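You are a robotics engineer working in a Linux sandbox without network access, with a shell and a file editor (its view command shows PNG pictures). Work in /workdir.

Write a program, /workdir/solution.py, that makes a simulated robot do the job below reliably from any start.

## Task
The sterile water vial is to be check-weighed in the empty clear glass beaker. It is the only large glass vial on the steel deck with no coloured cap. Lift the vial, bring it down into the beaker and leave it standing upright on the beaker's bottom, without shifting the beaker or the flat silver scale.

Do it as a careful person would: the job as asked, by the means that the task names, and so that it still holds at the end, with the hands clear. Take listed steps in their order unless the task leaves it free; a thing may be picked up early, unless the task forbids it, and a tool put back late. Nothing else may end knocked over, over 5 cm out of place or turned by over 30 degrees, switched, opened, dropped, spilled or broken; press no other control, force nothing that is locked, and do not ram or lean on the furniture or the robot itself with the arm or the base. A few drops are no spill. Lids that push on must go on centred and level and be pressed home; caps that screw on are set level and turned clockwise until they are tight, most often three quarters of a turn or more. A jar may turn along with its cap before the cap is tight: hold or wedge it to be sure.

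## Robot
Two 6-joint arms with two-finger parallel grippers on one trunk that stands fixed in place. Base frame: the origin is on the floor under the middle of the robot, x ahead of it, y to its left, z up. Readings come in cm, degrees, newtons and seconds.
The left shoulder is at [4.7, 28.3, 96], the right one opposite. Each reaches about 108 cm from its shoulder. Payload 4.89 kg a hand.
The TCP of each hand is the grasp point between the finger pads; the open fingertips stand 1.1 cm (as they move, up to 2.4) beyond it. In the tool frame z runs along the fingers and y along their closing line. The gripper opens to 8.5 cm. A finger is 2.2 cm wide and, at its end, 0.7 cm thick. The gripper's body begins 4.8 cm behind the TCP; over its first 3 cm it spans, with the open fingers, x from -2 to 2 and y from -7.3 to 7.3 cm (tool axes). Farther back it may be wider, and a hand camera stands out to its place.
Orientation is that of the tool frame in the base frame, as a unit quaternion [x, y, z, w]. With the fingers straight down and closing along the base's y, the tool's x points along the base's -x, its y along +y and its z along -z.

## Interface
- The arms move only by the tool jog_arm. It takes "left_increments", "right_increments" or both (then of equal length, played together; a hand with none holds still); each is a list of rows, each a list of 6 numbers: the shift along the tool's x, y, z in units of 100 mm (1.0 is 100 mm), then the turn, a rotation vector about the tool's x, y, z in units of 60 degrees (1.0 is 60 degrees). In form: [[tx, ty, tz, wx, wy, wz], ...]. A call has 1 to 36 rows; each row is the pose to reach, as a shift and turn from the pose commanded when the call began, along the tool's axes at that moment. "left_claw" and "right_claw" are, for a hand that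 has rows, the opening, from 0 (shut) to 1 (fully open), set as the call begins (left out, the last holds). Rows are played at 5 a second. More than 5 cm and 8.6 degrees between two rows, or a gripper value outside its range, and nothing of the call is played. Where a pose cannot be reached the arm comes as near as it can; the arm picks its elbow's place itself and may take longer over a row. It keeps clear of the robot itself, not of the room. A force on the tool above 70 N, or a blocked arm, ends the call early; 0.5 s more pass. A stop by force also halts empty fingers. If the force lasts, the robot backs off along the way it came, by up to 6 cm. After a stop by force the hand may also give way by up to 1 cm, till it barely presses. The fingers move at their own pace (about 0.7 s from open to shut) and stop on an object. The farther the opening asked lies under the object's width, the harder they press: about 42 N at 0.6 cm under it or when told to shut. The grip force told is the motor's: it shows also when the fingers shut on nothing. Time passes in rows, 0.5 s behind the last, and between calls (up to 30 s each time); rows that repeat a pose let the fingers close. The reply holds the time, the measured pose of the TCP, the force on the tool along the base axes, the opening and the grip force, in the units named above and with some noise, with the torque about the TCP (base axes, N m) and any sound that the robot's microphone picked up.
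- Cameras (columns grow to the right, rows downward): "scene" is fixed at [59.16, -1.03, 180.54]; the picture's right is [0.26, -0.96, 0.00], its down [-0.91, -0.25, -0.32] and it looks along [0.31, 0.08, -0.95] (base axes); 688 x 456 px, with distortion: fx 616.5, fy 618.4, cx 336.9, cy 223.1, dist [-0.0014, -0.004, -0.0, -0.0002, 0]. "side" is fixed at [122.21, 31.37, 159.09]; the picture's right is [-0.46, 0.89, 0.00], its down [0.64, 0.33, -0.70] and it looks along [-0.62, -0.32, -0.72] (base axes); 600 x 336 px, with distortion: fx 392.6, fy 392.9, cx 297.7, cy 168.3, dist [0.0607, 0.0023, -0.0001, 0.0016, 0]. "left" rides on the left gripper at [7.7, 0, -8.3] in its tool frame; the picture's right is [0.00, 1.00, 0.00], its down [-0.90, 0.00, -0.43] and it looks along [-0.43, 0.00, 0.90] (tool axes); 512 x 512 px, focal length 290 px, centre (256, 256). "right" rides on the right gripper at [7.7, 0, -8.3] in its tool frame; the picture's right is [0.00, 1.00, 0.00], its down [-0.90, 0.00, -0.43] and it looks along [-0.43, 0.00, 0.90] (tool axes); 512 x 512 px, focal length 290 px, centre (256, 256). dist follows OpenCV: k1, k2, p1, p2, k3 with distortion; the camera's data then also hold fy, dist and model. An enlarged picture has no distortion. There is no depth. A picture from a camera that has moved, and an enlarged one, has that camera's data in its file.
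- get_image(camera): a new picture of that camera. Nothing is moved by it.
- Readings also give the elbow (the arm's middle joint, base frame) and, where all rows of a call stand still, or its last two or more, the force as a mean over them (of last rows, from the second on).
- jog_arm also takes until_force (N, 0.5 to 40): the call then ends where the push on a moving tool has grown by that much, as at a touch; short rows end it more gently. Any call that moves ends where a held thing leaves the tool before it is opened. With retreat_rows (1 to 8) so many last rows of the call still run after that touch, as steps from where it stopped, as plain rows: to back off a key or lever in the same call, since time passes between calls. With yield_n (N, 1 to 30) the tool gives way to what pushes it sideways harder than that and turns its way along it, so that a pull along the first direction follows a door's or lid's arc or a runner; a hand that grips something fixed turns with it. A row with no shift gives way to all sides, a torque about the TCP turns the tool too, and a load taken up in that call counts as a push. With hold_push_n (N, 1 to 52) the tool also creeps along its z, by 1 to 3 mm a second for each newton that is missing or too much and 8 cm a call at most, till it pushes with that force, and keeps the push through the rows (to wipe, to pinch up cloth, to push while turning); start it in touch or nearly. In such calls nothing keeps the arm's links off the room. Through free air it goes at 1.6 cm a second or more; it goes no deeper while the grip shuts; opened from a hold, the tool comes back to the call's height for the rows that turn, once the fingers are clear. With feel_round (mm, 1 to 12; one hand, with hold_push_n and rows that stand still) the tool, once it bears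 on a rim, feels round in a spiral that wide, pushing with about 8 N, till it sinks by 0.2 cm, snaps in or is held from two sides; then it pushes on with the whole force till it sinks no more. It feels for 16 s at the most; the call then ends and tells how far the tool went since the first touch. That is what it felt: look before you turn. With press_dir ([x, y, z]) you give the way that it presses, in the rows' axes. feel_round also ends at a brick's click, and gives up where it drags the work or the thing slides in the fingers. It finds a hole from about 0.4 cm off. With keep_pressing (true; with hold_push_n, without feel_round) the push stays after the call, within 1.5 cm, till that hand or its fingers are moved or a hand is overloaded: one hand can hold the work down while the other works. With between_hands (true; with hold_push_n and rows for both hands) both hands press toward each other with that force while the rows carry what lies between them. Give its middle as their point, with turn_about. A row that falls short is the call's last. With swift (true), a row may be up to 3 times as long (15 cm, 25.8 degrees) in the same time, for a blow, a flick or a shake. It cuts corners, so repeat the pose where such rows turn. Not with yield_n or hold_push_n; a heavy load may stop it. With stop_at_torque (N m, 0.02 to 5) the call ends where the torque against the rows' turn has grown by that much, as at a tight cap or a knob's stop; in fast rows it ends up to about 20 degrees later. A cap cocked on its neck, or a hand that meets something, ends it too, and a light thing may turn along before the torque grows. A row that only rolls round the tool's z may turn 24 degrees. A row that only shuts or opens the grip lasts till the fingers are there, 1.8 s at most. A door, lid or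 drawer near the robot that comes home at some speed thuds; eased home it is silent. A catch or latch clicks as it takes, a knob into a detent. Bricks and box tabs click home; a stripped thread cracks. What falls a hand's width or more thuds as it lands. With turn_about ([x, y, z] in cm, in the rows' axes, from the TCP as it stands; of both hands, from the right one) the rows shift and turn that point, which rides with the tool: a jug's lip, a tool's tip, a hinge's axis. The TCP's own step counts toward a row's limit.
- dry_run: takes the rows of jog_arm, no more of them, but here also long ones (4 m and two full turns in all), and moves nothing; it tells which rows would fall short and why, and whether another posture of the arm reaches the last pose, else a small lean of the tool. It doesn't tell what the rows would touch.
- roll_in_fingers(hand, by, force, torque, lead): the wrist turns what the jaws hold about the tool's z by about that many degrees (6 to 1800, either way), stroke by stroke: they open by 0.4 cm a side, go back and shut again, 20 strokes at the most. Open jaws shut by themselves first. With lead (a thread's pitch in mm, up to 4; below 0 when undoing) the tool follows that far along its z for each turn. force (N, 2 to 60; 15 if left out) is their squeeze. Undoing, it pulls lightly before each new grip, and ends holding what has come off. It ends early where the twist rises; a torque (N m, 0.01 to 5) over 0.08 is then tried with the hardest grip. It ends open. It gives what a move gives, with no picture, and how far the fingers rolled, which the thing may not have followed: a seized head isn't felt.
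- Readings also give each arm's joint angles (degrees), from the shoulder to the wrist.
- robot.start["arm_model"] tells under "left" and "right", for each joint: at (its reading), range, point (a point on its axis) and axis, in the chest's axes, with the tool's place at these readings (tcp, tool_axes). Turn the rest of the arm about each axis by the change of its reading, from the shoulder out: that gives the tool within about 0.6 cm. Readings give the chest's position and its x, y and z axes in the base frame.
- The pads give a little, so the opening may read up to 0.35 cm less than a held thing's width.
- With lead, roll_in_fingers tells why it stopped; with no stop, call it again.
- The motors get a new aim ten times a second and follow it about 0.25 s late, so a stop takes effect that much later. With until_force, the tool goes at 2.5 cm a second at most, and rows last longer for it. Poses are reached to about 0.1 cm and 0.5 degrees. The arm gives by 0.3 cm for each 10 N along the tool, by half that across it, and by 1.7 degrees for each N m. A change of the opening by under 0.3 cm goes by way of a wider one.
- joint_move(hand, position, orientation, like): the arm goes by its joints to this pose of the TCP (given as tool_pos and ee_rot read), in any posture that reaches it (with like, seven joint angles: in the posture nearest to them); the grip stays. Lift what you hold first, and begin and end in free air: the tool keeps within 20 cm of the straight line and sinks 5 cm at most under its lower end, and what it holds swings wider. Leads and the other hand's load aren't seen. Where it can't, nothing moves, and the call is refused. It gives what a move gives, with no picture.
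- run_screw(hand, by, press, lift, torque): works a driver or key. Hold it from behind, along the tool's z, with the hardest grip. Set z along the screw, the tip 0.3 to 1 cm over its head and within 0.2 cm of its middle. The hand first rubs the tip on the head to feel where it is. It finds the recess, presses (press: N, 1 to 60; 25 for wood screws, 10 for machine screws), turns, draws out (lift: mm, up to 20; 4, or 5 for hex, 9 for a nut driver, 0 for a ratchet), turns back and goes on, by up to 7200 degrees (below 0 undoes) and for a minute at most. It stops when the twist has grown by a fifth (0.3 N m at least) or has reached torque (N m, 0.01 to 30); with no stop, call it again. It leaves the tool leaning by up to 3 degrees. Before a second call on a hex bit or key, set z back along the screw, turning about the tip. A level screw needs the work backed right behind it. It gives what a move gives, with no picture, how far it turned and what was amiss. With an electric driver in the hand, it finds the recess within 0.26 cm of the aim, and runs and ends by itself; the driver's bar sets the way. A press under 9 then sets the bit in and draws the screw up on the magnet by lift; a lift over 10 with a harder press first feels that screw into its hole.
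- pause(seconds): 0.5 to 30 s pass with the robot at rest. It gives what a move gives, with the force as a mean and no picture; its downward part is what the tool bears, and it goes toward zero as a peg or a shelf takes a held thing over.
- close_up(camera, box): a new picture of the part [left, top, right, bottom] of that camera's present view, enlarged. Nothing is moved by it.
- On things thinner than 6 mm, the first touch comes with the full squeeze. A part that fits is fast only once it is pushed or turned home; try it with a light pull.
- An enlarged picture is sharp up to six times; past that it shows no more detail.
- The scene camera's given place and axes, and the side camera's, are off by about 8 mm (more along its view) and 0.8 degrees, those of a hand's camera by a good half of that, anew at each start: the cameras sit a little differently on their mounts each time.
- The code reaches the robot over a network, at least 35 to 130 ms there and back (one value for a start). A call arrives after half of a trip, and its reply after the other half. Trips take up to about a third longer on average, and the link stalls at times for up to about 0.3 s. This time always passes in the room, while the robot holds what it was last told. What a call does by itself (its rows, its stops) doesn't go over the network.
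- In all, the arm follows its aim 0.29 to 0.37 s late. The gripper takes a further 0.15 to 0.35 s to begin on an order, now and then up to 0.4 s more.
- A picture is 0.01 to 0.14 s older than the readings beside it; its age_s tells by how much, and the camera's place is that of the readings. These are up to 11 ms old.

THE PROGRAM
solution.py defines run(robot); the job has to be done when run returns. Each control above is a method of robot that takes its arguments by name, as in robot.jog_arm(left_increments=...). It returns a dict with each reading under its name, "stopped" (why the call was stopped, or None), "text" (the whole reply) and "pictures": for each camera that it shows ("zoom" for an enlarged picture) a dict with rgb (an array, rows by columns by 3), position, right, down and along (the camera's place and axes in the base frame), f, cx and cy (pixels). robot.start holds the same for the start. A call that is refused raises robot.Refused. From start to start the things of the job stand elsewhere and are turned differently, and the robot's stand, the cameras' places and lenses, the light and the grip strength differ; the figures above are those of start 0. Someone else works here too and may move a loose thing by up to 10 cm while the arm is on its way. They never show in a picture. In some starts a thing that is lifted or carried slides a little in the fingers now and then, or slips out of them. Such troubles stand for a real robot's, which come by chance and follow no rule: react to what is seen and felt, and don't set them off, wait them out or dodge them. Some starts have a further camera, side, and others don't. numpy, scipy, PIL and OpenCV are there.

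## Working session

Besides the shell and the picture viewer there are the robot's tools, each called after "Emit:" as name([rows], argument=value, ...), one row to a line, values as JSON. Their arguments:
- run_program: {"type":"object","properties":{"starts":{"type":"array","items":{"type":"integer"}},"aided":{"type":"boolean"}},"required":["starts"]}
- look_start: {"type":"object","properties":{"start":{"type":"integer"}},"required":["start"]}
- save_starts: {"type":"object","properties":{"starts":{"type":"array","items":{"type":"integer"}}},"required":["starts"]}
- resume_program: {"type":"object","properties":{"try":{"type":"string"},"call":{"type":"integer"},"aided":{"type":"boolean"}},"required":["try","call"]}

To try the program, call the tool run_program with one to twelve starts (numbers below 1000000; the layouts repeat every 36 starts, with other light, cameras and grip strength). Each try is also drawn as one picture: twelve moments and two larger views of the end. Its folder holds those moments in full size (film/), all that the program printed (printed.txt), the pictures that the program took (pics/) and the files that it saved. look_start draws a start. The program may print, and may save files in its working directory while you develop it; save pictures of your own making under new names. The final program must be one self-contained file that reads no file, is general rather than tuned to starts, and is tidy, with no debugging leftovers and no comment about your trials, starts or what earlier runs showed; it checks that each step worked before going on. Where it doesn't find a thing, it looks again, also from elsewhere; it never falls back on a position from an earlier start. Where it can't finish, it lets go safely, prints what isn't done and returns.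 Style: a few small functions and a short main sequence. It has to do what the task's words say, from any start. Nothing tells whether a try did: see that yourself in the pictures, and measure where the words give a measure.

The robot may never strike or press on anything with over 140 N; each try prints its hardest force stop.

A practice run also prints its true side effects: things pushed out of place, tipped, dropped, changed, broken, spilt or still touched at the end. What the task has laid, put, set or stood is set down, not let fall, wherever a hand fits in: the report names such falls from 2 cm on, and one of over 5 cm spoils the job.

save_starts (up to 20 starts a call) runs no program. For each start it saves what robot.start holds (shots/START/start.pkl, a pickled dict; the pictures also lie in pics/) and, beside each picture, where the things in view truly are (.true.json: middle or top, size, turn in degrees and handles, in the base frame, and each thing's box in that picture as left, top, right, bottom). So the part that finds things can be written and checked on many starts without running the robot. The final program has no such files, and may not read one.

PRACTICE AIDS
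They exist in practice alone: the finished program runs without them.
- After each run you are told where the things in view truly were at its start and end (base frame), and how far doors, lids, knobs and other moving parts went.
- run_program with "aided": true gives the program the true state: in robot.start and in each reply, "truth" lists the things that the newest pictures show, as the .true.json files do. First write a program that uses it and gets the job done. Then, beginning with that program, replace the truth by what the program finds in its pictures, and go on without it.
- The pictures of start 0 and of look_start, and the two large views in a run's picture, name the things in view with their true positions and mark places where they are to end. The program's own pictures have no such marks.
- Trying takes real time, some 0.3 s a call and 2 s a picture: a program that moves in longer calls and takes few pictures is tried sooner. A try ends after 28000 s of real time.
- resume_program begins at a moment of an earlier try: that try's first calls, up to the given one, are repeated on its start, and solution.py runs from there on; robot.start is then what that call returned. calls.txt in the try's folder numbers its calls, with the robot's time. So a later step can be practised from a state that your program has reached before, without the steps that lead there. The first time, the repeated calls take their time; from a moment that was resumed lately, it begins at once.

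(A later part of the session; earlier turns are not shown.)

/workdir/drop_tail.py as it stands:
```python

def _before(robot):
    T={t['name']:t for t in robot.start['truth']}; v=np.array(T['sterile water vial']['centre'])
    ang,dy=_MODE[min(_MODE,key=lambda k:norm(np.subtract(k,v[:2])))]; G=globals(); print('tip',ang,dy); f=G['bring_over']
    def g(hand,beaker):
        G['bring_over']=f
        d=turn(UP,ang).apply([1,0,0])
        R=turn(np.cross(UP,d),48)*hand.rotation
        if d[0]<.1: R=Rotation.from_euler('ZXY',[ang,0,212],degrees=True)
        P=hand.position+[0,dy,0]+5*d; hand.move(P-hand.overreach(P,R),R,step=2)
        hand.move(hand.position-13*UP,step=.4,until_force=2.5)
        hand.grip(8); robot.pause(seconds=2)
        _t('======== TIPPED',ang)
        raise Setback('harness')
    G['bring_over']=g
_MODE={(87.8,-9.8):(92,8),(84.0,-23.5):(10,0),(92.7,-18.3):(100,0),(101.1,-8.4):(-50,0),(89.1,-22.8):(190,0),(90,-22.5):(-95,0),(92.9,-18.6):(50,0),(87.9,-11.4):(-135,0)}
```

Emit:
resume_program(try="017_start30", call=110, aided=true)

```text
start 30: the program ran to its end; ended at 377 s after 125 calls; force stops 0; side effects: none; picture: runs/018_start30/film.png
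truly, at the start (base frame, cm): sterile water vial middle [84.7, -21.9, 83.3], turned -143.0 degrees; lab beaker middle [90.8, 5.2, 84.5], turned -90.0 degrees
truly, at the end (base frame, cm): sterile water vial middle [90.3, 4.7, 85.5], turned -124.0 degrees; lab beaker middle [90.8, 5.2, 84.5], turned -90.0 degrees
truly, parts that move: bench scale tare button slides from 0 (shut) to 2 (open) mm: -0 at the start, -0 to -0 on the way, -0 at the end; left mixer button slides from 0 (shut) to 4 (open) mm: -0 at the start, -0 to -0 on the way, -0 at the end; right mixer button slides from 0 (shut) to 4 (open) mm: -0 at the start, -0 to -0 on the way, -0 at the end; cell power switch turns from -22 (shut) to 22 (open) degrees: 22 at the start, 22 to 22 on the way, 22 at the end; carousel index button slides from 0 (shut) to 4 (open) mm: -0 at the start, -0 to -0 on the way, -0 at the end; plunger of the small tray syringe slides from 0 (shut) to 59 (open) mm: -0 at the start, -0 to -0 on the way, -0 at the end; ultraviolet start button slides from 0 (shut) to 4 (open) mm: -0 at the start, -0 to -0 on the way, -0 at the end; label print button slides from 0 (shut) to 4 (open) mm: -0 at the start, -0 to -0 on the way, -0 at the end
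Setback: the vial had fallen over
Setback: stopped in row 4 (right hand): the held thing left the tool; the commanded pose is now the measured one
Setback: stopped in row 4 (right hand): the held thing left the tool; the commanded pose is now the measured one
The vial stands upright in the beaker.
```

```bash
cd /workdir; ls runs | tail -3; grep -v "spot capped\|^find \[\|find_near beaker" runs/018_start30/trace.txt | cut -c1-175 | sed 's/  */ /g' | sed -n '/^stand_up/,$p' | grep -v "pick_up fit" | tail -90
```

```text
017_start34
017_start35
018_start30
move [ 87.69 -9.05 109.37] {'right_claw': 0.6470588235294118} -> None [ 87.66 -9.02 109.37] False -9.4 
move [ 83.05 -24.38 92.95] R[ 13. 122. 0.] -> None [ 83.1 -24.27 93.01] False -6.8 
PIC 22 right ([89.7, -23.0, 83.3], 0) ([90.8, 5.2, 84.5], 0)
move [ 88.84 -23.28 89.03] R[ 13. 122. 0.] -> None [ 88.7 -23.33 89.12] False -6.3 
PIC 23 right ([89.7, -23.0, 83.3], 0) ([90.8, 5.2, 84.5], 0)
move [ 88.94 -23.28 89.05] R[ 13. 122. 0.] -> None [ 89.01 -23.25 88.9 ] False -6.8 
move [ 88.94 -23.28 89.05] R[ 13. 122. 0.] -> None [ 88.88 -23.25 89.13] False -6.8 
move [ 88.88 -23.25 89.13] {'right_claw': 0.0} -> None [ 88.87 -23.24 89.12] True -6.8 
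pick_up F(0.69 [ 89.5 -22.91 83.66] ) -> None 
move [ 88.87 -23.24 93.12] R[ 13. 122. -0.] -> stopped in row 4 (right hand): the held thing left the tool; the commanded pose is now the measured one [ 88.9 -23.33 93.01
move [ 88.9 -23.33 104. ] {'step': 2} -> None [ 88.98 -23.39 104.09] False -6.8 
move [ 47.47 -29.68 118.61] R[-90. 180. -90.] -> None [ 47.29 -29.71 118.38] False -1.3 
move [ 82.35 5.26 110.31] R[ 32. 160. 0.] {'right_claw': 1} -> None [ 82.42 5.48 110.48] False -8.8 
PIC 24 right ([90.0, -23.3, 83.3], 0) ([90.8, 5.2, 84.5], 0)
move [ 47.47 -29.68 118.61] R[-90. 180. -90.] -> None [ 47.45 -29.9 118.35] False -1.4 
move [ 82.64 5.44 109.41] R[ 32. 160. 0.] {'right_claw': 1} -> None [ 82.18 5.71 109.25] False -8.9 
PIC 25 right ([90.0, -23.3, 83.3], 0) ([90.8, 5.2, 84.5], 0)
find_near vial [90. 10. 83.35] -> F(0.34 [102.72 1.94 87.1 ] ) 
move [ 87.54 -9. 109.41] R[ 22. 160. -0.] {'right_claw': 1} -> None [ 87.76 -8.91 109.29] False -8.9 
PIC 26 right ([90.0, -23.3, 83.3], 0) ([90.8, 5.2, 84.5], 0)
find_near vial [90. -8. 83.35] -> F(0.68 [ 89.89 -23.24 83.6 ] ) 
move [ 87.76 -8.91 109.29] {'right_claw': 0.6470588235294118} -> None [ 87.76 -8.89 109.3 ] False -8.9 
move [ 83.43 -24.69 92.89] R[ 13. 122. 0.] -> None [ 83.58 -24.71 93.04] False -7.1 
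PIC 27 right ([90.0, -23.3, 83.3], 0) ([90.8, 5.2, 84.5], 0)
move [ 89.22 -23.56 89.06] R[ 13. 122. 0.] -> None [ 89.2 -23.59 88.97] False -6.6 
PIC 28 right ([90.0, -23.3, 83.3], 0) ([90.8, 5.2, 84.5], 0)
move [ 89.27 -23.57 89.04] R[ 13. 122. 0.] -> None [ 89.27 -23.58 89.07] False -6.6 
move [ 89.27 -23.58 89.07] {'right_claw': 0.0} -> None [ 89.27 -23.58 89.08] True -6.6 
pick_up F(0.68 [ 89.89 -23.24 83.6 ] ) -> None 
move [ 89.27 -23.58 93.08] R[ 12. 122. -0.] -> None [ 89.19 -23.67 93.06] True -6.6 
move [ 88.92 -23.26 92.92] R[ 13. 122. -0.] -> None [ 88.99 -23.24 92.96] True -6.4 
carry_low [ 89.59 -23.11 83.35] -> None 
move [ 88.99 -23.24 101.93] R[ 13. 122. 0.] -> None [ 88.93 -23.25 101.92] True -6.4 
 NOTE heard: thud
move [ 85.22 -9.52 102.35] R[ 29. 122. -0.] -> stopped in row 4 (right hand): the held thing left the tool; the commanded pose is now the measured one [ 88.04 -20.01 102.01
move [ 88.04 -20.01 104. ] {'step': 2} -> None [ 88.05 -20.17 104.05] False -7.2 
move [ 47.47 -29.68 118.61] R[-90. 180. -90.] -> None [ 47.55 -29.77 118.38] False -1.5 
move [ 82.35 5.26 110.31] R[ 32. 160. 0.] {'right_claw': 1} -> None [ 82.28 5.36 110.47] False -8.9 
PIC 29 right ([90.7, -25.1, 83.3], 0) ([90.8, 5.2, 84.5], 0)
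move [ 47.47 -29.68 118.61] R[-90. 180. -90.] -> None [ 47.43 -29.75 118.54] False -1.3 
move [ 82.64 5.44 109.41] R[ 32. 160. 0.] {'right_claw': 1} -> None [ 82.54 5.52 109.51] False -8.7 
PIC 30 right ([90.7, -25.1, 83.3], 0) ([90.8, 5.2, 84.5], 0)
find_near vial [90. 10. 83.35] -> F(0.32 [79.64 -0.61 86.69] ) 
move [ 87.54 -9. 109.41] R[ 22. 160. -0.] {'right_claw': 1} -> None [ 87.54 -8.98 109.47] False -9.2 
PIC 31 right ([90.7, -25.1, 83.3], 0) ([90.8, 5.2, 84.5], 0)
find_near vial [90. -8. 83.35] -> F(0.63 [ 90.39 -24.91 84. ] ) 
move [ 87.54 -8.98 109.47] {'right_claw': 0.6470588235294118} -> None [ 87.53 -8.96 109.46] False -9.3 
move [ 83.9 -26.23 93.28] R[ 11. 122. 0.] -> None [ 83.82 -26.33 93.17] False -7.5 
PIC 32 right ([90.7, -25.1, 83.3], 0) ([90.8, 5.2, 84.5], 0)
move [ 89.84 -25.4 89.07] R[ 11. 122. 0.] -> None [ 89.88 -25.44 89.04] False -6.2 
PIC 33 right ([90.7, -25.1, 83.3], 0) ([90.8, 5.2, 84.5], 0)
move [ 89.94 -25.41 89.05] R[ 11. 122. 0.] -> None [ 89.97 -25.35 89.06] False -6.6 
move [ 89.97 -25.35 89.06] {'right_claw': 0.0} -> None [ 89.97 -25.35 89.06] True -6.6 
pick_up F(0.63 [ 90.39 -24.91 84. ] ) -> None 
move [ 89.97 -25.35 93.06] R[ 12. 122. 0.] -> None [ 90.04 -25.37 93.09] True -6.6 
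move [ 88.91 -23.27 92.92] R[ 13. 122. 0.] -> None [ 88.94 -23.13 92.86] True -6.3 
carry_low [ 89.57 -23.12 83.35] -> None 
move [ 88.94 -23.13 102. ] R[ 13. 122. 0.] -> None [ 88.92 -23.19 101.89] True -6.3 
move [ 85.2 -9.53 102.43] R[ 29. 122. 0.] -> None [ 85.34 -9.49 102.44] True -11.4 
PIC 34 right ([85.7, -9.3, 97.1], 2) ([90.8, 5.2, 84.5], 0)
PIC 35 right ([85.7, -9.3, 97.1], 2) ([90.8, 5.2, 84.5], 0)
held_vial -> F(0.65 [85.7 -9.41 97.17] [0.02 0.01 1. ]) 0.8s
move [ 90.34 4.73 102.1 ] R[ 29. 122. -0.] -> None [ 90.34 4.7 102.07] True -5.7 
PIC 36 right ([90.7, 4.9, 96.7], 2) ([90.8, 5.2, 84.5], 0)
 rim_match search rim [90.7 4.81 84.74] -> [F(0.48 [90.94 4.99 84.74] )]
bring_over F(0.77 [90.57 4.88 84.75] ) -> F(0.77 [90.7 4.81 84.74] ) 1.1s
load -> -1.73 
PIC 37 right ([90.7, 4.9, 96.7], 2) ([90.8, 5.2, 84.5], 0)
held_vial -> F(0.74 [90.68 4.79 96.81] [0.03 0.01 1. ]) 0.8s
move [90.34 4.7 98.58] {'step': 0.5, 'until_force': 2.5} -> None [90.22 4.71 98.75] True -5.7 
PIC 38 right ([90.6, 4.9, 93.4], 2) ([90.8, 5.2, 84.5], 0)
held_vial -> F(0.69 [90.56 4.8 93.48] [0.03 0.01 1. ]) 0.8s
move [90.22 4.71 95.25] {'step': 0.5, 'until_force': 2.5} -> None [90.17 4.66 95.16] True -5.7 
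PIC 39 right ([90.5, 4.8, 89.8], 2) ([90.8, 5.2, 84.5], 0)
held_vial -> F(0.59 [90.51 4.75 89.89] [0.03 0.01 1. ]) 0.8s
move [90.17 4.66 92. ] {'step': 0.5, 'until_force': 2.5} -> None [90.2 4.77 91.96] True -5.6 
PIC 40 right ([90.5, 4.9, 86.6], 2) ([90.8, 5.2, 84.5], 0)
held_vial -> F(0.52 [90.54 4.86 86.69] [0.03 0.01 1. ]) 0.8s
move [90.2 4.77 89.8 ] {'step': 0.12, 'until_force': 2} -> stopped in row 12 (right hand): the force on the tool changed by as much as was asked; the commanded pose now lies
load -> 0.1 
PIC 41 right ([90.5, 4.8, 85.6], 2) ([90.8, 5.2, 84.5], 0)
held_vial -> F(0.55 [90.53 4.77 85.73] [0.02 0.01 1. ]) 0.8s
move [90.17 4.68 91. ] {'right_claw': 0.39411764705882346} -> None [90.17 4.68 91. ] False -5.7 
move [85.7 2.22 98.15] R[ 29. 122. -0.] -> None [85.65 2.18 98.16] False -6.1 
set_down [90.7 4.81 85.74] -> None 4.0s
PIC 42 right ([90.3, 4.7, 85.5], 0) ([90.8, 5.2, 84.5], 0)
 check_result fit vial [90.7 4.81 85.74] -> F(0.62 [90.01 4.4 85.79] )
 rim_match search rim [90.7 4.81 84.74] -> [F(0.87 [90.92 4.96 84.74] )]
move [ 85.65 2.18 104. ] {'step': 2} -> None [ 85.7 2.21 103.96] False -6.1 
move [ 47.47 -29.68 118.61] R[-90. 180. -90.] -> None [ 47.71 -29.64 118.67] False -1.5 
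```

```bash
cd /workdir && cat main.py trace_tail.py drop_tail.py > solution.py; python3 -c "import solution"
```

```text
(no output)
```

Emit:
run_program(starts=[45,46,47,55,50,48,44,30], aided=true)

```text
start 45: the program ran to its end; ended at 531 s after 317 calls; force stops 0; side effects: none; picture: runs/019_start45/film.png
truly, at the start (base frame, cm): sterile water vial middle [84.0, -23.5, 83.3], turned -163.0 degrees; lab beaker middle [95.8, 15.2, 84.5], turned -90.0 degrees
truly, at the end (base frame, cm): sterile water vial middle [81.5, -18.0, 80.4], turned -16.0 degrees; lab beaker middle [95.8, 15.2, 84.5], turned -90.0 degrees
truly, parts that move: bench scale tare button slides from 0 (shut) to 2 (open) mm: -0 at the start, -0 to -0 on the way, -0 at the end; left mixer button slides from 0 (shut) to 4 (open) mm: -0 at the start, -0 to -0 on the way, -0 at the end; right mixer button slides from 0 (shut) to 4 (open) mm: -0 at the start, -0 to -0 on the way, -0 at the end; cell power switch turns from -22 (shut) to 22 (open) degrees: 22 at the start, 22 to 22 on the way, 22 at the end; carousel index button slides from 0 (shut) to 4 (open) mm: -0 at the start, -0 to -0 on the way, -0 at the end; ultraviolet start button slides from 0 (shut) to 4 (open) mm: -0 at the start, -0 to -0 on the way, -0 at the end; label print button slides from 0 (shut) to 4 (open) mm: -0 at the start, -0 to -0 on the way, -0 at the end; right cell drawer slides from 0 (shut) to 360 (open) mm: 0 at the start, 0 to 0 on the way, 0 at the end
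tip 10 0
Setback: harness
Setback: the arm cannot reach that far
Setback: the arm cannot reach that far
Setback: the arm cannot reach that far
Setback: the arm cannot reach that far
Setback: the arm cannot reach that far
Setback: the arm cannot reach that far
Setback: the arm cannot reach that far
Setback: the arm cannot reach that far
Setback: the fallen vial is no longer where it was
Not done: the vial does not stand in the beaker.

start 46: the program ran to its end; ended at 212 s after 132 calls; force stops 0; side effects: none; picture: runs/019_start46/film.png
truly, at the start (base frame, cm): sterile water vial middle [92.7, -18.3, 83.3], turned 154.0 degrees; lab beaker middle [95.8, 15.2, 84.5], turned -90.0 degrees
truly, at the end (base frame, cm): sterile water vial middle [95.9, 14.9, 85.5], turned 169.0 degrees; lab beaker middle [95.8, 15.2, 84.5], turned -90.0 degrees
truly, parts that move: bench scale tare button slides from 0 (shut) to 2 (open) mm: -0 at the start, -0 to -0 on the way, -0 at the end; left mixer button slides from 0 (shut) to 4 (open) mm: -0 at the start, -0 to -0 on the way, -0 at the end; right mixer button slides from 0 (shut) to 4 (open) mm: -0 at the start, -0 to -0 on the way, -0 at the end; cell power switch turns from -22 (shut) to 22 (open) degrees: 22 at the start, 22 to 22 on the way, 22 at the end; carousel index button slides from 0 (shut) to 4 (open) mm: -0 at the start, -0 to -0 on the way, -0 at the end; ultraviolet start button slides from 0 (shut) to 4 (open) mm: -0 at the start, -0 to -0 on the way, -0 at the end; label print button slides from 0 (shut) to 4 (open) mm: -0 at the start, -0 to -0 on the way, -0 at the end; mix time dial turns from -60 (shut) to 60 (open) degrees: -60 at the start, -60 to -60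 on the way, -60 at the end
tip 100 0
Setback: harness
Setback: the vial had fallen over
The vial stands upright in the beaker.

start 47: the program ran to its end; ended at 238 s after 155 calls; force stops 0; side effects: none; picture: runs/019_start47/film.png
truly, at the start (base frame, cm): sterile water vial middle [101.1, -8.4, 83.3], turned -54.0 degrees; lab beaker middle [95.8, 10.2, 84.5], turned -90.0 degrees
truly, at the end (base frame, cm): sterile water vial middle [95.8, 9.9, 85.5], turned -13.0 degrees; lab beaker middle [95.8, 10.2, 84.5], turned -90.0 degrees
truly, parts that move: bench scale tare button slides from 0 (shut) to 2 (open) mm: -0 at the start, -0 to -0 on the way, -0 at the end; left mixer button slides from 0 (shut) to 4 (open) mm: -0 at the start, -0 to -0 on the way, -0 at the end; right mixer button slides from 0 (shut) to 4 (open) mm: -0 at the start, -0 to -0 on the way, -0 at the end; cell power switch turns from -22 (shut) to 22 (open) degrees: 22 at the start, 22 to 22 on the way, 22 at the end; sharps bin shutter slides from -114 (shut) to 0 (open) mm: -0 at the start, -0 to -0 on the way, -0 at the end; carousel index button slides from 0 (shut) to 4 (open) mm: -0 at the start, -0 to -0 on the way, -0 at the end; ultraviolet start button slides from 0 (shut) to 4 (open) mm: -0 at the start, -0 to -0 on the way, -0 at the end; label print button slides from 0 (shut) to 4 (open) mm: -0 at the start, -0 to -0 on the way, -0 at the end
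tip -50 0
Setback: harness
Setback: the vial had fallen over
Setback: stopped in row 2 (right hand): the held thing left the tool; the commanded pose is now the measured one
Setback: stopped in row 6 (right hand): the held thing left the tool; the commanded pose is now the measured one
The vial stands upright in the beaker.

start 55: the program ran to its end; ended at 298 s after 181 calls; force stops 0; side effects: none; picture: runs/019_start55/film.png
truly, at the start (base frame, cm): sterile water vial middle [89.1, -22.8, 83.3], turned -156.0 degrees; lab beaker middle [90.8, 10.2, 84.5], turned -90.0 degrees
truly, at the end (base frame, cm): sterile water vial middle [91.1, 9.9, 85.5], turned -133.0 degrees; lab beaker middle [90.9, 10.2, 84.5], turned -90.0 degrees
truly, parts that move: bench scale tare button slides from 0 (shut) to 2 (open) mm: -0 at the start, -0 to -0 on the way, -0 at the end; left mixer button slides from 0 (shut) to 4 (open) mm: -0 at the start, -0 to -0 on the way, -0 at the end; right mixer button slides from 0 (shut) to 4 (open) mm: -0 at the start, -0 to -0 on the way, -0 at the end; cell power switch turns from -22 (shut) to 22 (open) degrees: 22 at the start, 22 to 22 on the way, 22 at the end; plunger of the small tray syringe slides from 0 (shut) to 59 (open) mm: -0 at the start, -0 to -0 on the way, -0 at the end; carousel index button slides from 0 (shut) to 4 (open) mm: -0 at the start, -0 to -0 on the way, -0 at the end; ultraviolet start button slides from 0 (shut) to 4 (open) mm: -0 at the start, -0 to -0 on the way, -0 at the end; label print button slides from 0 (shut) to 4 (open) mm: -0 at the start, -0 to -0 on the way, -0 at the end
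tip 190 0
Setback: harness
Setback: the fingers missed the fallen vial's head
Setback: the fingers missed the fallen vial's head
Setback: the vial had fallen over
The vial stands upright in the beaker.

start 50: the program ran to its end; ended at 193 s after 121 calls; force stops 0; side effects: none; picture: runs/019_start50/film.png
truly, at the start (base frame, cm): sterile water vial middle [90.0, -22.5, 83.3], turned -44.0 degrees; lab beaker middle [90.8, 10.2, 84.5], turned -90.0 degrees; bench scale tare button middle [80.4, 4.5, 79.9], slid to -0.0 (shut 0.0, open 0.2)
truly, at the end (base frame, cm): sterile water vial middle [90.7, 9.7, 85.5], turned -39.0 degrees; lab beaker middle [90.8, 10.2, 84.5], turned -90.0 degrees; bench scale tare button middle [80.4, 4.5, 79.9], slid to -0.0 (shut 0.0, open 0.2)
truly, parts that move: bench scale tare button slides from 0 (shut) to 2 (open) mm: -0 at the start, -0 to -0 on the way, -0 at the end; left mixer button slides from 0 (shut) to 4 (open) mm: -0 at the start, -0 to -0 on the way, -0 at the end; right mixer button slides from 0 (shut) to 4 (open) mm: -0 at the start, -0 to -0 on the way, -0 at the end; cell power switch turns from -22 (shut) to 22 (open) degrees: 22 at the start, 22 to 22 on the way, 22 at the end; carousel index button slides from 0 (shut) to 4 (open) mm: -0 at the start, -0 to -0 on the way, -0 at the end; ultraviolet start button slides from 0 (shut) to 4 (open) mm: -0 at the start, -0 to -0 on the way, -0 at the end; label print button slides from 0 (shut) to 4 (open) mm: -0 at the start, -0 to -0 on the way, -0 at the end; mix time dial turns from -60 (shut) to 60 (open) degrees: -60 at the start, -60 to -60 on the way, -60 at the end
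tip -95 0
Setback: harness
Setback: the vial had fallen over
The vial stands upright in the beaker.

start 48: the program ran to its end; ended at 404 s after 277 calls; force stops 0; side effects: none; picture: runs/019_start48/film.png
truly, at the start (base frame, cm): sterile water vial middle [92.9, -18.6, 83.3], turned 64.0 degrees; lab beaker middle [90.8, 15.2, 84.5], turned -90.0 degrees
truly, at the end (base frame, cm): sterile water vial middle [91.2, 15.0, 85.5], turned 115.0 degrees; lab beaker middle [90.8, 15.2, 84.5], turned -90.0 degrees
truly, parts that move: bench scale tare button slides from 0 (shut) to 2 (open) mm: -0 at the start, -0 to -0 on the way, -0 at the end; left mixer button slides from 0 (shut) to 4 (open) mm: -0 at the start, -0 to -0 on the way, -0 at the end; right mixer button slides from 0 (shut) to 4 (open) mm: -0 at the start, -0 to -0 on the way, -0 at the end; cell power switch turns from -22 (shut) to 22 (open) degrees: 22 at the start, 22 to 22 on the way, 22 at the end; carousel index button slides from 0 (shut) to 4 (open) mm: -0 at the start, -0 to -0 on the way, -0 at the end; ultraviolet start button slides from 0 (shut) to 4 (open) mm: -0 at the start, -0 to -0 on the way, -0 at the end; label print button slides from 0 (shut) to 4 (open) mm: -0 at the start, -0 to -0 on the way, -0 at the end; mix time dial turns from -60 (shut) to 60 (open) degrees: -60 at the start, -60 to -60 on the way, -60 at the end
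tip 50 0
Setback: harness
Setback: the fallen vial is no longer where it was
Setback: the fallen vial is no longer where it was
Setback: the vial was not found
Setback: the vial had fallen over
Setback: the vial had fallen over
The vial stands upright in the beaker.

start 44: the program ran to its end; ended at 193 s after 113 calls; force stops 0; side effects: none; picture: runs/019_start44/film.png
truly, at the start (base frame, cm): sterile water vial middle [87.9, -11.4, 83.3], turned -175.0 degrees; lab beaker middle [85.8, 10.2, 84.5], turned -90.0 degrees
truly, at the end (base frame, cm): sterile water vial middle [85.8, 9.7, 85.5], turned -144.0 degrees; lab beaker middle [85.8, 10.2, 84.5], turned -90.0 degrees
truly, parts that move: bench scale tare button slides from 0 (shut) to 2 (open) mm: -0 at the start, -0 to -0 on the way, -0 at the end; left mixer button slides from 0 (shut) to 4 (open) mm: -0 at the start, -0 to -0 on the way, -0 at the end; right mixer button slides from 0 (shut) to 4 (open) mm: -0 at the start, -0 to -0 on the way, -0 at the end; cell power switch turns from -22 (shut) to 22 (open) degrees: 22 at the start, 22 to 22 on the way, 22 at the end; carousel index button slides from 0 (shut) to 4 (open) mm: -0 at the start, -0 to -0 on the way, -0 at the end; sharps bin shutter slides from -114 (shut) to 0 (open) mm: -0 at the start, -0 to -0 on the way, -0 at the end; ultraviolet start button slides from 0 (shut) to 4 (open) mm: -0 at the start, -0 to -0 on the way, -0 at the end; label print button slides from 0 (shut) to 4 (open) mm: -0 at the start, -0 to -0 on the way, -0 at the end
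tip -135 0
Setback: harness
Setback: the vial had fallen over
The vial stands upright in the beaker.

start 30: the program ran to its end; ended at 534 s after 336 calls; force stops 0; side effects: none; picture: runs/019_start30/film.png
truly, at the start (base frame, cm): sterile water vial middle [84.7, -21.9, 83.3], turned -143.0 degrees; lab beaker middle [90.8, 5.2, 84.5], turned -90.0 degrees
truly, at the end (base frame, cm): sterile water vial middle [99.4, -28.4, 80.4], turned 6.0 degrees; lab beaker middle [90.8, 5.2, 84.5], turned -90.0 degrees
truly, parts that move: bench scale tare button slides from 0 (shut) to 2 (open) mm: -0 at the start, -0 to -0 on the way, -0 at the end; left mixer button slides from 0 (shut) to 4 (open) mm: -0 at the start, -0 to -0 on the way, -0 at the end; right mixer button slides from 0 (shut) to 4 (open) mm: -0 at the start, -0 to -0 on the way, -0 at the end; cell power switch turns from -22 (shut) to 22 (open) degrees: 22 at the start, 22 to 22 on the way, 22 at the end; carousel index button slides from 0 (shut) to 4 (open) mm: -0 at the start, -0 to -0 on the way, -0 at the end; plunger of the small tray syringe slides from 0 (shut) to 59 (open) mm: -0 at the start, -0 to -0 on the way, -0 at the end; ultraviolet start button slides from 0 (shut) to 4 (open) mm: -0 at the start, -0 to -0 on the way, -0 at the end; label print button slides from 0 (shut) to 4 (open) mm: -0 at the start, -0 to -0 on the way, -0 at the end
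tip 10 0
Setback: harness
Setback: the vial had fallen over
Setback: the vial had fallen over
Setback: stopped in row 6 (right hand): the held thing left the tool; the commanded pose is now the measured one
Setback: the vial slipped out as it was lifted
Setback: the vial had fallen over
Setback: the fallen vial is no longer where it was
Setback: the vial had fallen over
Setback: stopped in row 6 (right hand): the held thing left the tool; the commanded pose is now the measured one
Setback: the vial slipped out as it was lifted
Not done: the vial does not stand in the beaker.
```

```bash
cd /workdir && f(){ sed -n '/TIPPED/,$p' $1 | grep -v "spot capped.*True\|capped beaker\|^find \[\|find_near beaker\|scene\|^clear_grip\|180\. *-\?0\.\]  *-> None\| 145\. " | cut -c1-200 | sed 's/  */ /g; s/^lying_vial.*->/lying ->/; s/{.right_claw[^}]*}/claw/'; }; echo == 45; f runs/019_start45/trace.txt | sed -n '2,22p'; f runs/019_start45/trace.txt | tail -14; echo == 55;  f runs/019_start55/trace.txt | sed -n '2,30p'
```

```text
== 45
move [ 92.86 -14.08 104. ] {'step': 2} -> None [ 92.94 -14.17 103.96] False -7.1 
PIC 10 right ([90.8, -13.7, 80.4], 88) ([95.8, 15.2, 84.5], 0)
 spot capped vial F(0.56 [95.85 14.96 93.48] ) -> False
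PIC 12 right ([90.8, -13.7, 80.4], 88) ([95.8, 15.2, 84.5], 0)
find_near vial [95.85 16.23 83.35] -> F(0.37 [96.28 8.97 85.09] ) 
 spot capped vial F(0.76 [ 90.77 -12.45 81.71] [0.98 0.17 0. ]) -> False
PIC 14 right ([90.8, -13.7, 80.4], 88) ([95.8, 15.2, 84.5], 0)
find_near vial [ 90.68 -12.74 80.42] -> F(0.60 [ 88.11 -14.18 80.54] [-0.97 -0.24 0. ]) 2.7s
move [ 84.36 -14.45 97.81] claw -> None [ 84.44 -14.46 97.83] False -8.7 
move [ 73.86 -17.73 95.8 ] R[ 14. 148. 180.] -> None [ 73.83 -17.84 95.79] False 174.5 
PIC 15 right ([90.8, -13.7, 80.4], 88) ([95.8, 15.2, 84.5], 0)
lying -> F(0.50 [ 87.99 -14.09 80.42] [-0.98 -0.21 0. ]) 
 NOTE right hand out of reach, approached as far as the arm can: row 2 (row 2: joint 6 at its end (1 is at the shoulder); short by 0.9 cm and 2.0 degrees)
move [ 75.18 -16.82 93.14] R[ 12. 148. 180.] -> None [ 74.89 -17.28 93.89] False 175.2 
 NOTE right hand out of reach, approached as far as the arm can: row 1 (row 1: joint 6 at its end (1 is at the shoulder); short by 0.6 cm and 2.0 degrees)
move [ 75.18 -16.82 93.14] R[ 12. 148. 180.] -> None [ 74.97 -17.24 93.58] False 175.2 
 NOTE right hand out of reach, approached as far as the arm can: row 1 (row 1: joint 6 at its end (1 is at the shoulder); short by 0.5 cm and 2.0 degrees)
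move [ 75.18 -16.82 93.14] R[ 12. 148. 180.] -> None [ 75.1 -17.18 93.44] False 175.2 
PIC 16 right ([90.8, -13.7, 80.4], 88) ([95.8, 15.2, 84.5], 0)
lying -> F(0.52 [ 87.88 -14.02 80.42] [-0.98 -0.17 0. ]) 
 NOTE right hand out of reach, approached as far as the arm can: row 2 (row 2: joint 6 at its end (1 is at the shoulder); short by 2.2 cm and 2.0 degrees)
find_near vial [95.85 16.23 83.35] -> F(0.36 [96.29 8.95 85.18] ) 
 spot capped vial F(0.75 [ 90.77 -12.45 81.71] [0.98 0.17 0. ]) -> False
PIC 72 right ([90.8, -13.7, 80.4], 88) ([95.8, 15.2, 84.5], 0)
find_near vial [ 90.68 -12.74 80.42] -> F(0.62 [ 90.86 -13.63 80.52] [0.98 0.21 0. ]) 2.6s
move [ 84.53 -14.79 97.7 ] claw -> None [ 84.54 -14.8 97.73] False -8.9 
move [ 89.88 -13.84 97.43] R[ 12. 160. -0.] -> None [ 89.68 -13.73 97.42] False -2.6 
PIC 73 right ([90.8, -13.7, 80.4], 88) ([95.8, 15.2, 84.5], 0)
lying -> F(0.56 [ 90.84 -13.64 80.42] [0.98 0.21 0. ]) 
move [ 90.86 -13.64 94.52] R[ 12. 160. -0.] -> None [ 90.81 -13.64 94.36] False -2.2 
PIC 74 right ([90.8, -13.7, 80.4], 88) ([95.8, 15.2, 84.5], 0)
lying -> F(0.53 [ 90.92 -13.56 80.42] [0.98 0.21 0. ]) 
move [ 93.95 -12.92 86.06] R[ 12. 160. -0.] -> None [ 94.25 -13.06 86.15] False -1.7 
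PIC 75 right ([81.5, -18.0, 80.4], 88) ([95.8, 15.2, 84.5], 0)
move [ 94.25 -13.06 104. ] {'step': 2} -> None [ 94.33 -13.05 104.08] False -1.7 
== 55
move [ 84.26 -18.96 104. ] {'step': 2} -> None [ 84.05 -18.91 104.05] False -175.0 
PIC 10 right ([89.8, -18.1, 80.4], 88) ([90.8, 10.2, 84.5], 0)
 spot capped vial F(0.81 [ 91.21 -17.29 82.34] [-1. -0.07 0. ]) -> False
PIC 13 right ([89.8, -18.1, 80.4], 88) ([90.8, 10.2, 84.5], 0)
find_near vial [ 91.99 -17.31 80.42] -> F(0.75 [ 89.83 -18.12 80.47] [-1. -0.03 0. ]) 2.7s
move [ 85.38 -18.51 98. ] claw -> None [ 85.44 -18.46 98.04] False -9.0 
move [ 75.15 -18.63 95.73] R[ 2. 148. 180.] -> None [ 75.08 -18.94 95.5 ] False -173.9 
PIC 14 right ([89.8, -18.1, 80.4], 88) ([90.8, 10.2, 84.5], 0)
lying -> F(0.64 [ 89.92 -18.02 80.42] [-1. -0.07 0. ]) 
move [ 76.85 -18.93 93.14] R[ 4. 148. 180.] -> None [ 76.89 -18.82 93.14] False -175.1 
PIC 15 right ([89.8, -18.1, 80.4], 88) ([90.8, 10.2, 84.5], 0)
lying -> F(0.61 [ 89.81 -17.95 80.42] [-1. -0.07 0. ]) 
 NOTE right hand out of reach, approached as far as the arm can: row 2 (row 2: joint 6 at its end (1 is at the shoulder); short by 1.1 cm and 1.0 degrees)
move [ 81.5 -18.53 85.51] R[ 4. 148. 180.] -> None [ 78.65 -18.64 90.28] False -175.1 
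move [ 81.5 -18.53 85.51] R[ 4. 148. 180.] -> None [ 81.46 -18.26 85.44] False -175.2 
PIC 16 right ([89.8, -18.1, 80.4], 88) ([90.8, 10.2, 84.5], 0)
lying -> F(0.58 [ 89.88 -18. 80.42] [-1. -0.07 0. ]) 0.8s
 NOTE right hand out of reach, approached as far as the arm can: row 4 (row 4: joint 6 at its end (1 is at the shoulder); short by 0.6 cm and 1.0 degrees)
move [ 84.32 -18.39 81.1 ] R[ 4. 148. 180.] {'step': 0.4, 'until_force': 4} -> None [ 82.09 -18.13 84.42] False -175.1 
move [ 82.09 -18.13 84.42] claw -> None [ 82.09 -18.12 84.42] False -175.6 
move [ 82.09 -18.12 104. ] {'step': 2} -> None [ 82.06 -18.23 104.05] False -175.2 
PIC 18 right ([89.8, -18.1, 80.4], 88) ([90.8, 10.2, 84.5], 0)
 spot capped vial F(0.81 [ 91.21 -17.29 82.34] [-1. -0.07 0. ]) -> False
PIC 21 right ([89.8, -18.1, 80.4], 88) ([90.8, 10.2, 84.5], 0)
find_near vial [ 91.99 -17.31 80.42] -> F(0.77 [ 89.77 -18.13 80.59] [-1. -0.03 0. ]) 2.1s
move [ 85.24 -19.39 98.06] claw -> None [ 85.24 -19.4 98.07] False -9.3 
move [ 75.09 -18.65 95.85] R[ 2. 148. 180.] -> None [ 75.32 -18.55 95.9 ] False -173.8 
PIC 22 right ([89.8, -18.1, 80.4], 88) ([90.8, 10.2, 84.5], 0)
lying -> F(0.65 [ 89.89 -18.01 80.42] [-1. -0.07 0. ]) 
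```

```bash
cd /workdir && f(){ sed -n '/TIPPED/,$p' $1 | grep -v "spot capped.*True\|capped beaker\|^find \[\|find_near beaker\|scene\|^clear_grip\|^move\|pick_up fit\|held_vial\|^load" | cut -c1-200 | sed 's/  */ /g; s/^lying_vial.*->/lying ->/; s/ (\[9.\.8, [0-9.]*, 84.5\], 0)//' | awk '/^PIC/{p=$0;next}{print $0" | "p}'; }; echo == 48; f runs/019_start48/trace.txt | head -48; echo == 30;  f runs/019_start30/trace.txt | grep "lying\|find_near\|stand_up" 
```

```text
== 48
======== TIPPED 50 | 
 spot capped vial F(0.67 [ 89.7 -14.4 80.23] [0.74 0.67 0. ]) -> False | PIC 10 right ([92.3, -14.2, 80.4], 88)
find_near vial [ 89.45 -14.57 80.42] -> F(0.53 [ 98.11 -12.22 76.48] [0.74 0.67 0. ]) 2.6s | PIC 13 right ([92.3, -14.2, 80.4], 88)
 spot capped vial F(0.67 [ 89.7 -14.4 80.23] [0.74 0.67 0. ]) -> False | PIC 16 right ([92.3, -14.2, 80.4], 88)
find_near vial [ 89.45 -14.57 80.42] -> F(0.51 [ 97.91 -12.26 76.5 ] [0.74 0.67 0. ]) 2.3s | PIC 19 right ([92.3, -14.2, 80.4], 88)
 spot capped vial F(0.67 [ 89.7 -14.4 80.23] [0.74 0.67 0. ]) -> False | PIC 22 right ([92.3, -14.2, 80.4], 88)
find_near vial [ 89.45 -14.57 80.42] -> F(0.49 [ 92.72 -13.9 80.27] [0.77 0.64 0. ]) 2.0s | PIC 25 right ([92.3, -14.2, 80.4], 88)
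 spot capped vial F(0.54 [ 92.03 -13.8 80.18] [0.72 0.69 0. ]) -> False | PIC 27 side ([92.3, -14.2, 80.4], 88)
find_near vial [ 92.18 -13.95 80.42] -> F(0.50 [ 96.86 -12.44 76.97] [0.74 0.67 0. ]) 2.1s | PIC 28 right ([92.3, -14.2, 80.4], 88)
find_near vial [90. 10. 83.35] -> F(0.00 None None)  | PIC 29 right ([92.3, -14.2, 80.4], 88)
find_near vial [90. -8. 83.35] -> F(0.39 [112.42 -14.21 79.5 ] )  | PIC 30 right ([92.3, -14.2, 80.4], 88)
find_near vial [ 90. -26. 83.35] -> F(0.38 [109.68 -38.3 80.98] )  | PIC 31 right ([92.3, -14.2, 80.4], 88)
find_near vial [ 90. -44. 83.35] -> F(0.20 [103.4 -42.38 86.37] )  | PIC 32 right ([92.3, -14.2, 80.4], 88)
find_near vial [90. 10. 80.42] -> F(0.46 [108.09 -8.46 80.97] [-1. 0. 0.]) 5.6s | PIC 33 right ([92.3, -14.2, 80.4], 88)
find_near vial [90. -8. 80.42] -> F(0.46 [ 92.84 -14.27 79.58] [0.74 0.67 0. ]) 6.2s | PIC 34 right ([92.3, -14.2, 80.4], 88)
find_near vial [ 90. -26. 80.42] -> F(0.54 [ 91.25 -15.58 79.75] [-0.74 -0.67 0. ]) 6.3s | PIC 35 right ([92.3, -14.2, 80.4], 88)
find_near vial [ 90. -44. 80.42] -> F(0.38 [110.88 -30.35 79.95] [-1. -0.03 0. ]) 6.3s | PIC 36 right ([92.3, -14.2, 80.4], 88)
 spot capped vial F(0.67 [ 89.7 -14.4 80.23] [0.74 0.67 0. ]) -> False | PIC 38 right ([92.3, -14.2, 80.4], 88)
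find_near vial [ 89.45 -14.57 80.42] -> F(0.50 [ 93.08 -13.78 79.99] [0.77 0.64 0. ]) 2.3s | PIC 41 right ([92.3, -14.2, 80.4], 88)
lying -> F(0.50 [ 92.5 -14.01 80.42] [0.74 0.67 0. ])  | PIC 42 right ([92.3, -14.2, 80.4], 88)
lying -> F(0.53 [ 92.39 -14.13 80.42] [0.74 0.67 0. ])  | PIC 43 right ([92.3, -14.2, 80.4], 88)
lying -> F(0.55 [ 92.44 -13.8 80.42] [0.74 0.67 0. ]) 1.1s | PIC 44 right ([92.3, -14.2, 80.4], 88)
pick_up_fallen F(0.50 [ 93.08 -13.78 79.99] [0.77 0.64 0. ]) F(0.73 [90.65 14.92 84.6 ] ) -> [0.74 0.67 0. ] 1.9s | PIC 44 right ([92.3, -14.2, 80.4], 88)
stand_up F(0.50 [ 93.08 -13.78 79.99] [0.77 0.64 0. ]) F(0.73 [90.65 14.92 84.6 ] ) -> None 1.9s | PIC 44 right ([92.3, -14.2, 80.4], 88)
 NOTE right hand out of reach, approached as far as the arm can: row 10 (row 10: joint 3 at its end (1 is at the shoulder); short by 1.0 cm and 0.0 degrees) | PIC 44 right ([92.3, -14.2, 80.4], 88)
 spot capped vial F(0.76 [83.85 -9.27 80.76] [-0. -1. 0.]) -> False | PIC 46 right ([86.4, -9.1, 80.4], 88)
find_near vial [83.77 -9.21 80.42] -> F(0.65 [85.8 -9.15 80.98] [ 0.03 -1. 0. ]) 2.2s | PIC 49 right ([86.4, -9.1, 80.4], 88)
lying -> F(0.55 [86.21 -9.16 80.42] [-0. -1. 0.])  | PIC 50 right ([86.4, -9.1, 80.4], 88)
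lying -> F(0.56 [86.29 -9.27 80.42] [-0. -1. 0.])  | PIC 51 right ([86.4, -9.1, 80.4], 88)
lying -> F(0.54 [86.39 -9.16 80.42] [-0. -1. 0.]) 0.6s | PIC 52 right ([86.4, -9.1, 80.4], 88)
pick_up_fallen F(0.65 [85.8 -9.15 80.98] [ 0.03 -1. 0. ]) F(0.77 [90.58 14.9 84.67] ) -> [-0. -1. 0.] 1.2s | PIC 52 right ([86.4, -9.1, 80.4], 88)
carry_low [ 89.58 -13.1 83.35] 57.4633961481643 -> None  | PIC 52 right ([86.4, -9.1, 80.4], 88)
set_down [ 89.58 -13.1 83.35] -> None 3.3s | PIC 56 right ([89.5, -13.2, 83.4], 2)
stand_up F(0.65 [85.8 -9.15 80.98] [ 0.03 -1. 0. ]) F(0.77 [90.58 14.9 84.67] ) -> None 4.5s | PIC 56 right ([89.5, -13.2, 83.4], 2)
 spot capped vial F(0.78 [ 86.83 -13.47 86.35] ) -> False | PIC 58 right ([89.6, -13.2, 83.3], 0)
find_near vial [ 86.83 -13.41 83.35] -> F(0.65 [ 89.38 -13.28 83.5 ] )  | PIC 60 right ([89.6, -13.2, 83.3], 0)
pick_up F(0.65 [ 89.38 -13.28 83.5 ] ) -> None  | PIC 62 right ([89.6, -13.2, 83.3], 0)
carry_low [ 89.61 -13.11 83.35] -> None  | PIC 62 right ([89.6, -13.2, 83.3], 0)
 rim_match search rim [90.81 14.89 84.7 ] -> [F(0.57 [90.8 15.22 84.7 ] )] | PIC 65 right ([91.2, 14.9, 96.8], 0)
bring_over F(0.74 [90.61 14.89 84.61] ) -> F(0.78 [90.81 14.89 84.7 ] ) 1.3s | PIC 65 right ([91.2, 14.9, 96.8], 0)
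set_down [90.81 14.89 85.7 ] -> None 4.2s | PIC 70 right ([91.2, 15.0, 85.6], 0)
 check_result fit vial [90.81 14.89 85.7 ] -> F(0.59 [90.71 14.82 85.79] ) | PIC 71 right ([91.2, 15.0, 85.5], 0)
 rim_match search rim [90.81 14.89 84.7 ] -> [F(0.82 [90.82 15.12 84.7 ] )] | PIC 71 right ([91.2, 15.0, 85.5], 0)
== 30
find_near vial [ 92.51 -22.13 80.42] -> F(0.59 [ 91.65 -22.79 80.33] [0.98 0.17 0. ]) 2.7s | PIC 13 right ([91.5, -22.8, 80.4], 88)
lying -> F(0.60 [ 91.61 -22.83 80.42] [0.99 0.14 0. ])  | PIC 14 right ([91.5, -22.8, 80.4], 88)
lying -> F(0.64 [ 91.62 -22.82 80.42] [0.99 0.14 0. ])  | PIC 15 right ([91.5, -22.8, 80.4], 88)
lying -> F(0.51 [ 91.69 -22.84 80.42] [0.99 0.14 0. ]) 1.2s | PIC 16 right ([91.5, -22.8, 80.4], 88)
stand_up F(0.59 [ 91.65 -22.79 80.33] [0.98 0.17 0. ]) F(0.84 [90.68 4.84 84.63] ) -> None 2.2s | PIC 16 right ([91.5, -22.8, 80.4], 88)
find_near vial [ 91.19 -14.76 80.42] -> F(0.76 [ 89.68 -18.28 80.59] [-0. -1. 0.]) 2.0s | PIC 21 right ([89.8, -18.3, 80.4], 88)
lying -> F(0.65 [ 89.83 -18.35 80.42] [-0.03 -1. 0. ])  | PIC 22 right ([89.8, -18.3, 80.4], 88)
lying -> F(0.55 [ 89.91 -18.45 80.42] [-0.03 -1. 0. ])  | PIC 23 right ([89.8, -18.3, 80.4], 88)
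lying -> F(0.62 [ 89.74 -18.5 80.42] [-0.03 -1. 0. ]) 0.7s | PIC 24 right ([89.8, -18.3, 80.4], 88)
stand_up F(0.76 [ 89.68 -18.28 80.59] [-0. -1. 0.]) F(0.82 [90.65 4.85 84.67] ) -> None 4.6s | PIC 28 right ([89.6, -23.1, 83.3], 0)
find_near vial [ 90.64 -22.15 83.35] -> F(0.61 [ 89.34 -23.22 83.63] )  | PIC 32 right ([89.6, -23.1, 83.3], 0)
find_near vial [ 92.25 -16.6 80.42] -> F(0.62 [ 90.85 -17.79 80.68] [0.24 0.97 0. ]) 2.1s | PIC 39 right ([91.2, -17.6, 80.4], 88)
lying -> F(0.57 [ 91.19 -17.64 80.42] [0.24 0.97 0. ])  | PIC 40 right ([91.2, -17.6, 80.4], 88)
lying -> F(0.63 [ 91.07 -17.59 80.42] [0.24 0.97 0. ])  | PIC 41 right ([91.2, -17.6, 80.4], 88)
lying -> F(0.63 [ 91.18 -17.6 80.42] [0.24 0.97 0. ]) 0.8s | PIC 42 right ([91.2, -17.6, 80.4], 88)
find_near vial [101.19 -16.6 80.42] -> F(0.62 [ 99.69 -17.89 80.78] [0.34 0.94 0. ]) 2.1s | PIC 47 right ([100.0, -17.6, 80.4], 88)
lying -> F(0.51 [100.02 -17.75 80.42] [0.37 0.93 0. ])  | PIC 48 right ([100.0, -17.6, 80.4], 88)
lying -> F(0.60 [100.03 -17.59 80.42] [0.34 0.94 0. ])  | PIC 49 right ([100.0, -17.6, 80.4], 88)
lying -> F(0.52 [100.2 -17.32 80.42] [0.37 0.93 0. ]) 1.1s | PIC 50 right ([100.0, -17.6, 80.4], 88)
stand_up F(0.62 [ 99.69 -17.89 80.78] [0.34 0.94 0. ]) F(0.85 [90.67 4.82 84.7 ] ) -> None 1.9s | PIC 50 right ([100.0, -17.6, 80.4], 88)
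find_near vial [ 80.67 -17.39 80.42] -> F(0.72 [ 79.54 -20.83 80.58] [-0. -1. 0.]) 2.3s | PIC 55 right ([79.7, -20.8, 80.4], 88)
lying -> F(0.64 [ 79.49 -20.89 80.42] [-0. -1. 0.])  | PIC 56 right ([79.7, -20.8, 80.4], 88)
lying -> F(0.67 [ 79.56 -21. 80.42] [-0. -1. 0.])  | PIC 57 right ([79.7, -20.8, 80.4], 88)
find_near vial [ 82.78 -27.12 80.42] -> F(0.51 [ 81.12 -27.89 80.89] [ 0.41 -0.91 0. ]) 2.1s | PIC 63 right ([81.6, -27.9, 80.4], 88)
lying -> F(0.61 [ 81.52 -27.91 80.42] [ 0.41 -0.91 0. ])  | PIC 64 right ([81.6, -27.9, 80.4], 88)
lying -> F(0.51 [ 81.42 -28.01 80.42] [ 0.41 -0.91 0. ])  | PIC 65 right ([81.6, -27.9, 80.4], 88)
lying -> F(0.55 [ 81.59 -28.09 80.42] [ 0.41 -0.91 0. ]) 0.7s | PIC 66 right ([81.6, -27.9, 80.4], 88)
stand_up F(0.51 [ 81.12 -27.89 80.89] [ 0.41 -0.91 0. ]) F(0.86 [90.67 4.83 84.65] ) -> None 4.9s | PIC 70 right ([89.6, -23.0, 83.4], 1)
find_near vial [ 90.64 -22.15 83.35] -> F(0.66 [ 89.33 -23.17 83.68] )  | PIC 74 right ([89.6, -23.0, 83.3], 0)
find_near vial [ 94.61 -28.7 80.42] -> F(0.71 [ 93.15 -29.65 80.59] [ 0.44 -0.9 0. ]) 2.4s | PIC 81 right ([93.3, -29.6, 80.4], 88)
lying -> F(0.66 [ 93.3 -29.71 80.42] [ 0.44 -0.9 0. ])  | PIC 82 right ([93.3, -29.6, 80.4], 88)
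lying -> F(0.61 [ 93.18 -29.64 80.42] [ 0.44 -0.9 0. ])  | PIC 83 right ([93.3, -29.6, 80.4], 88)
lying -> F(0.73 [ 93.25 -29.82 80.42] [ 0.44 -0.9 0. ]) 0.7s | PIC 84 right ([93.3, -29.6, 80.4], 88)
```

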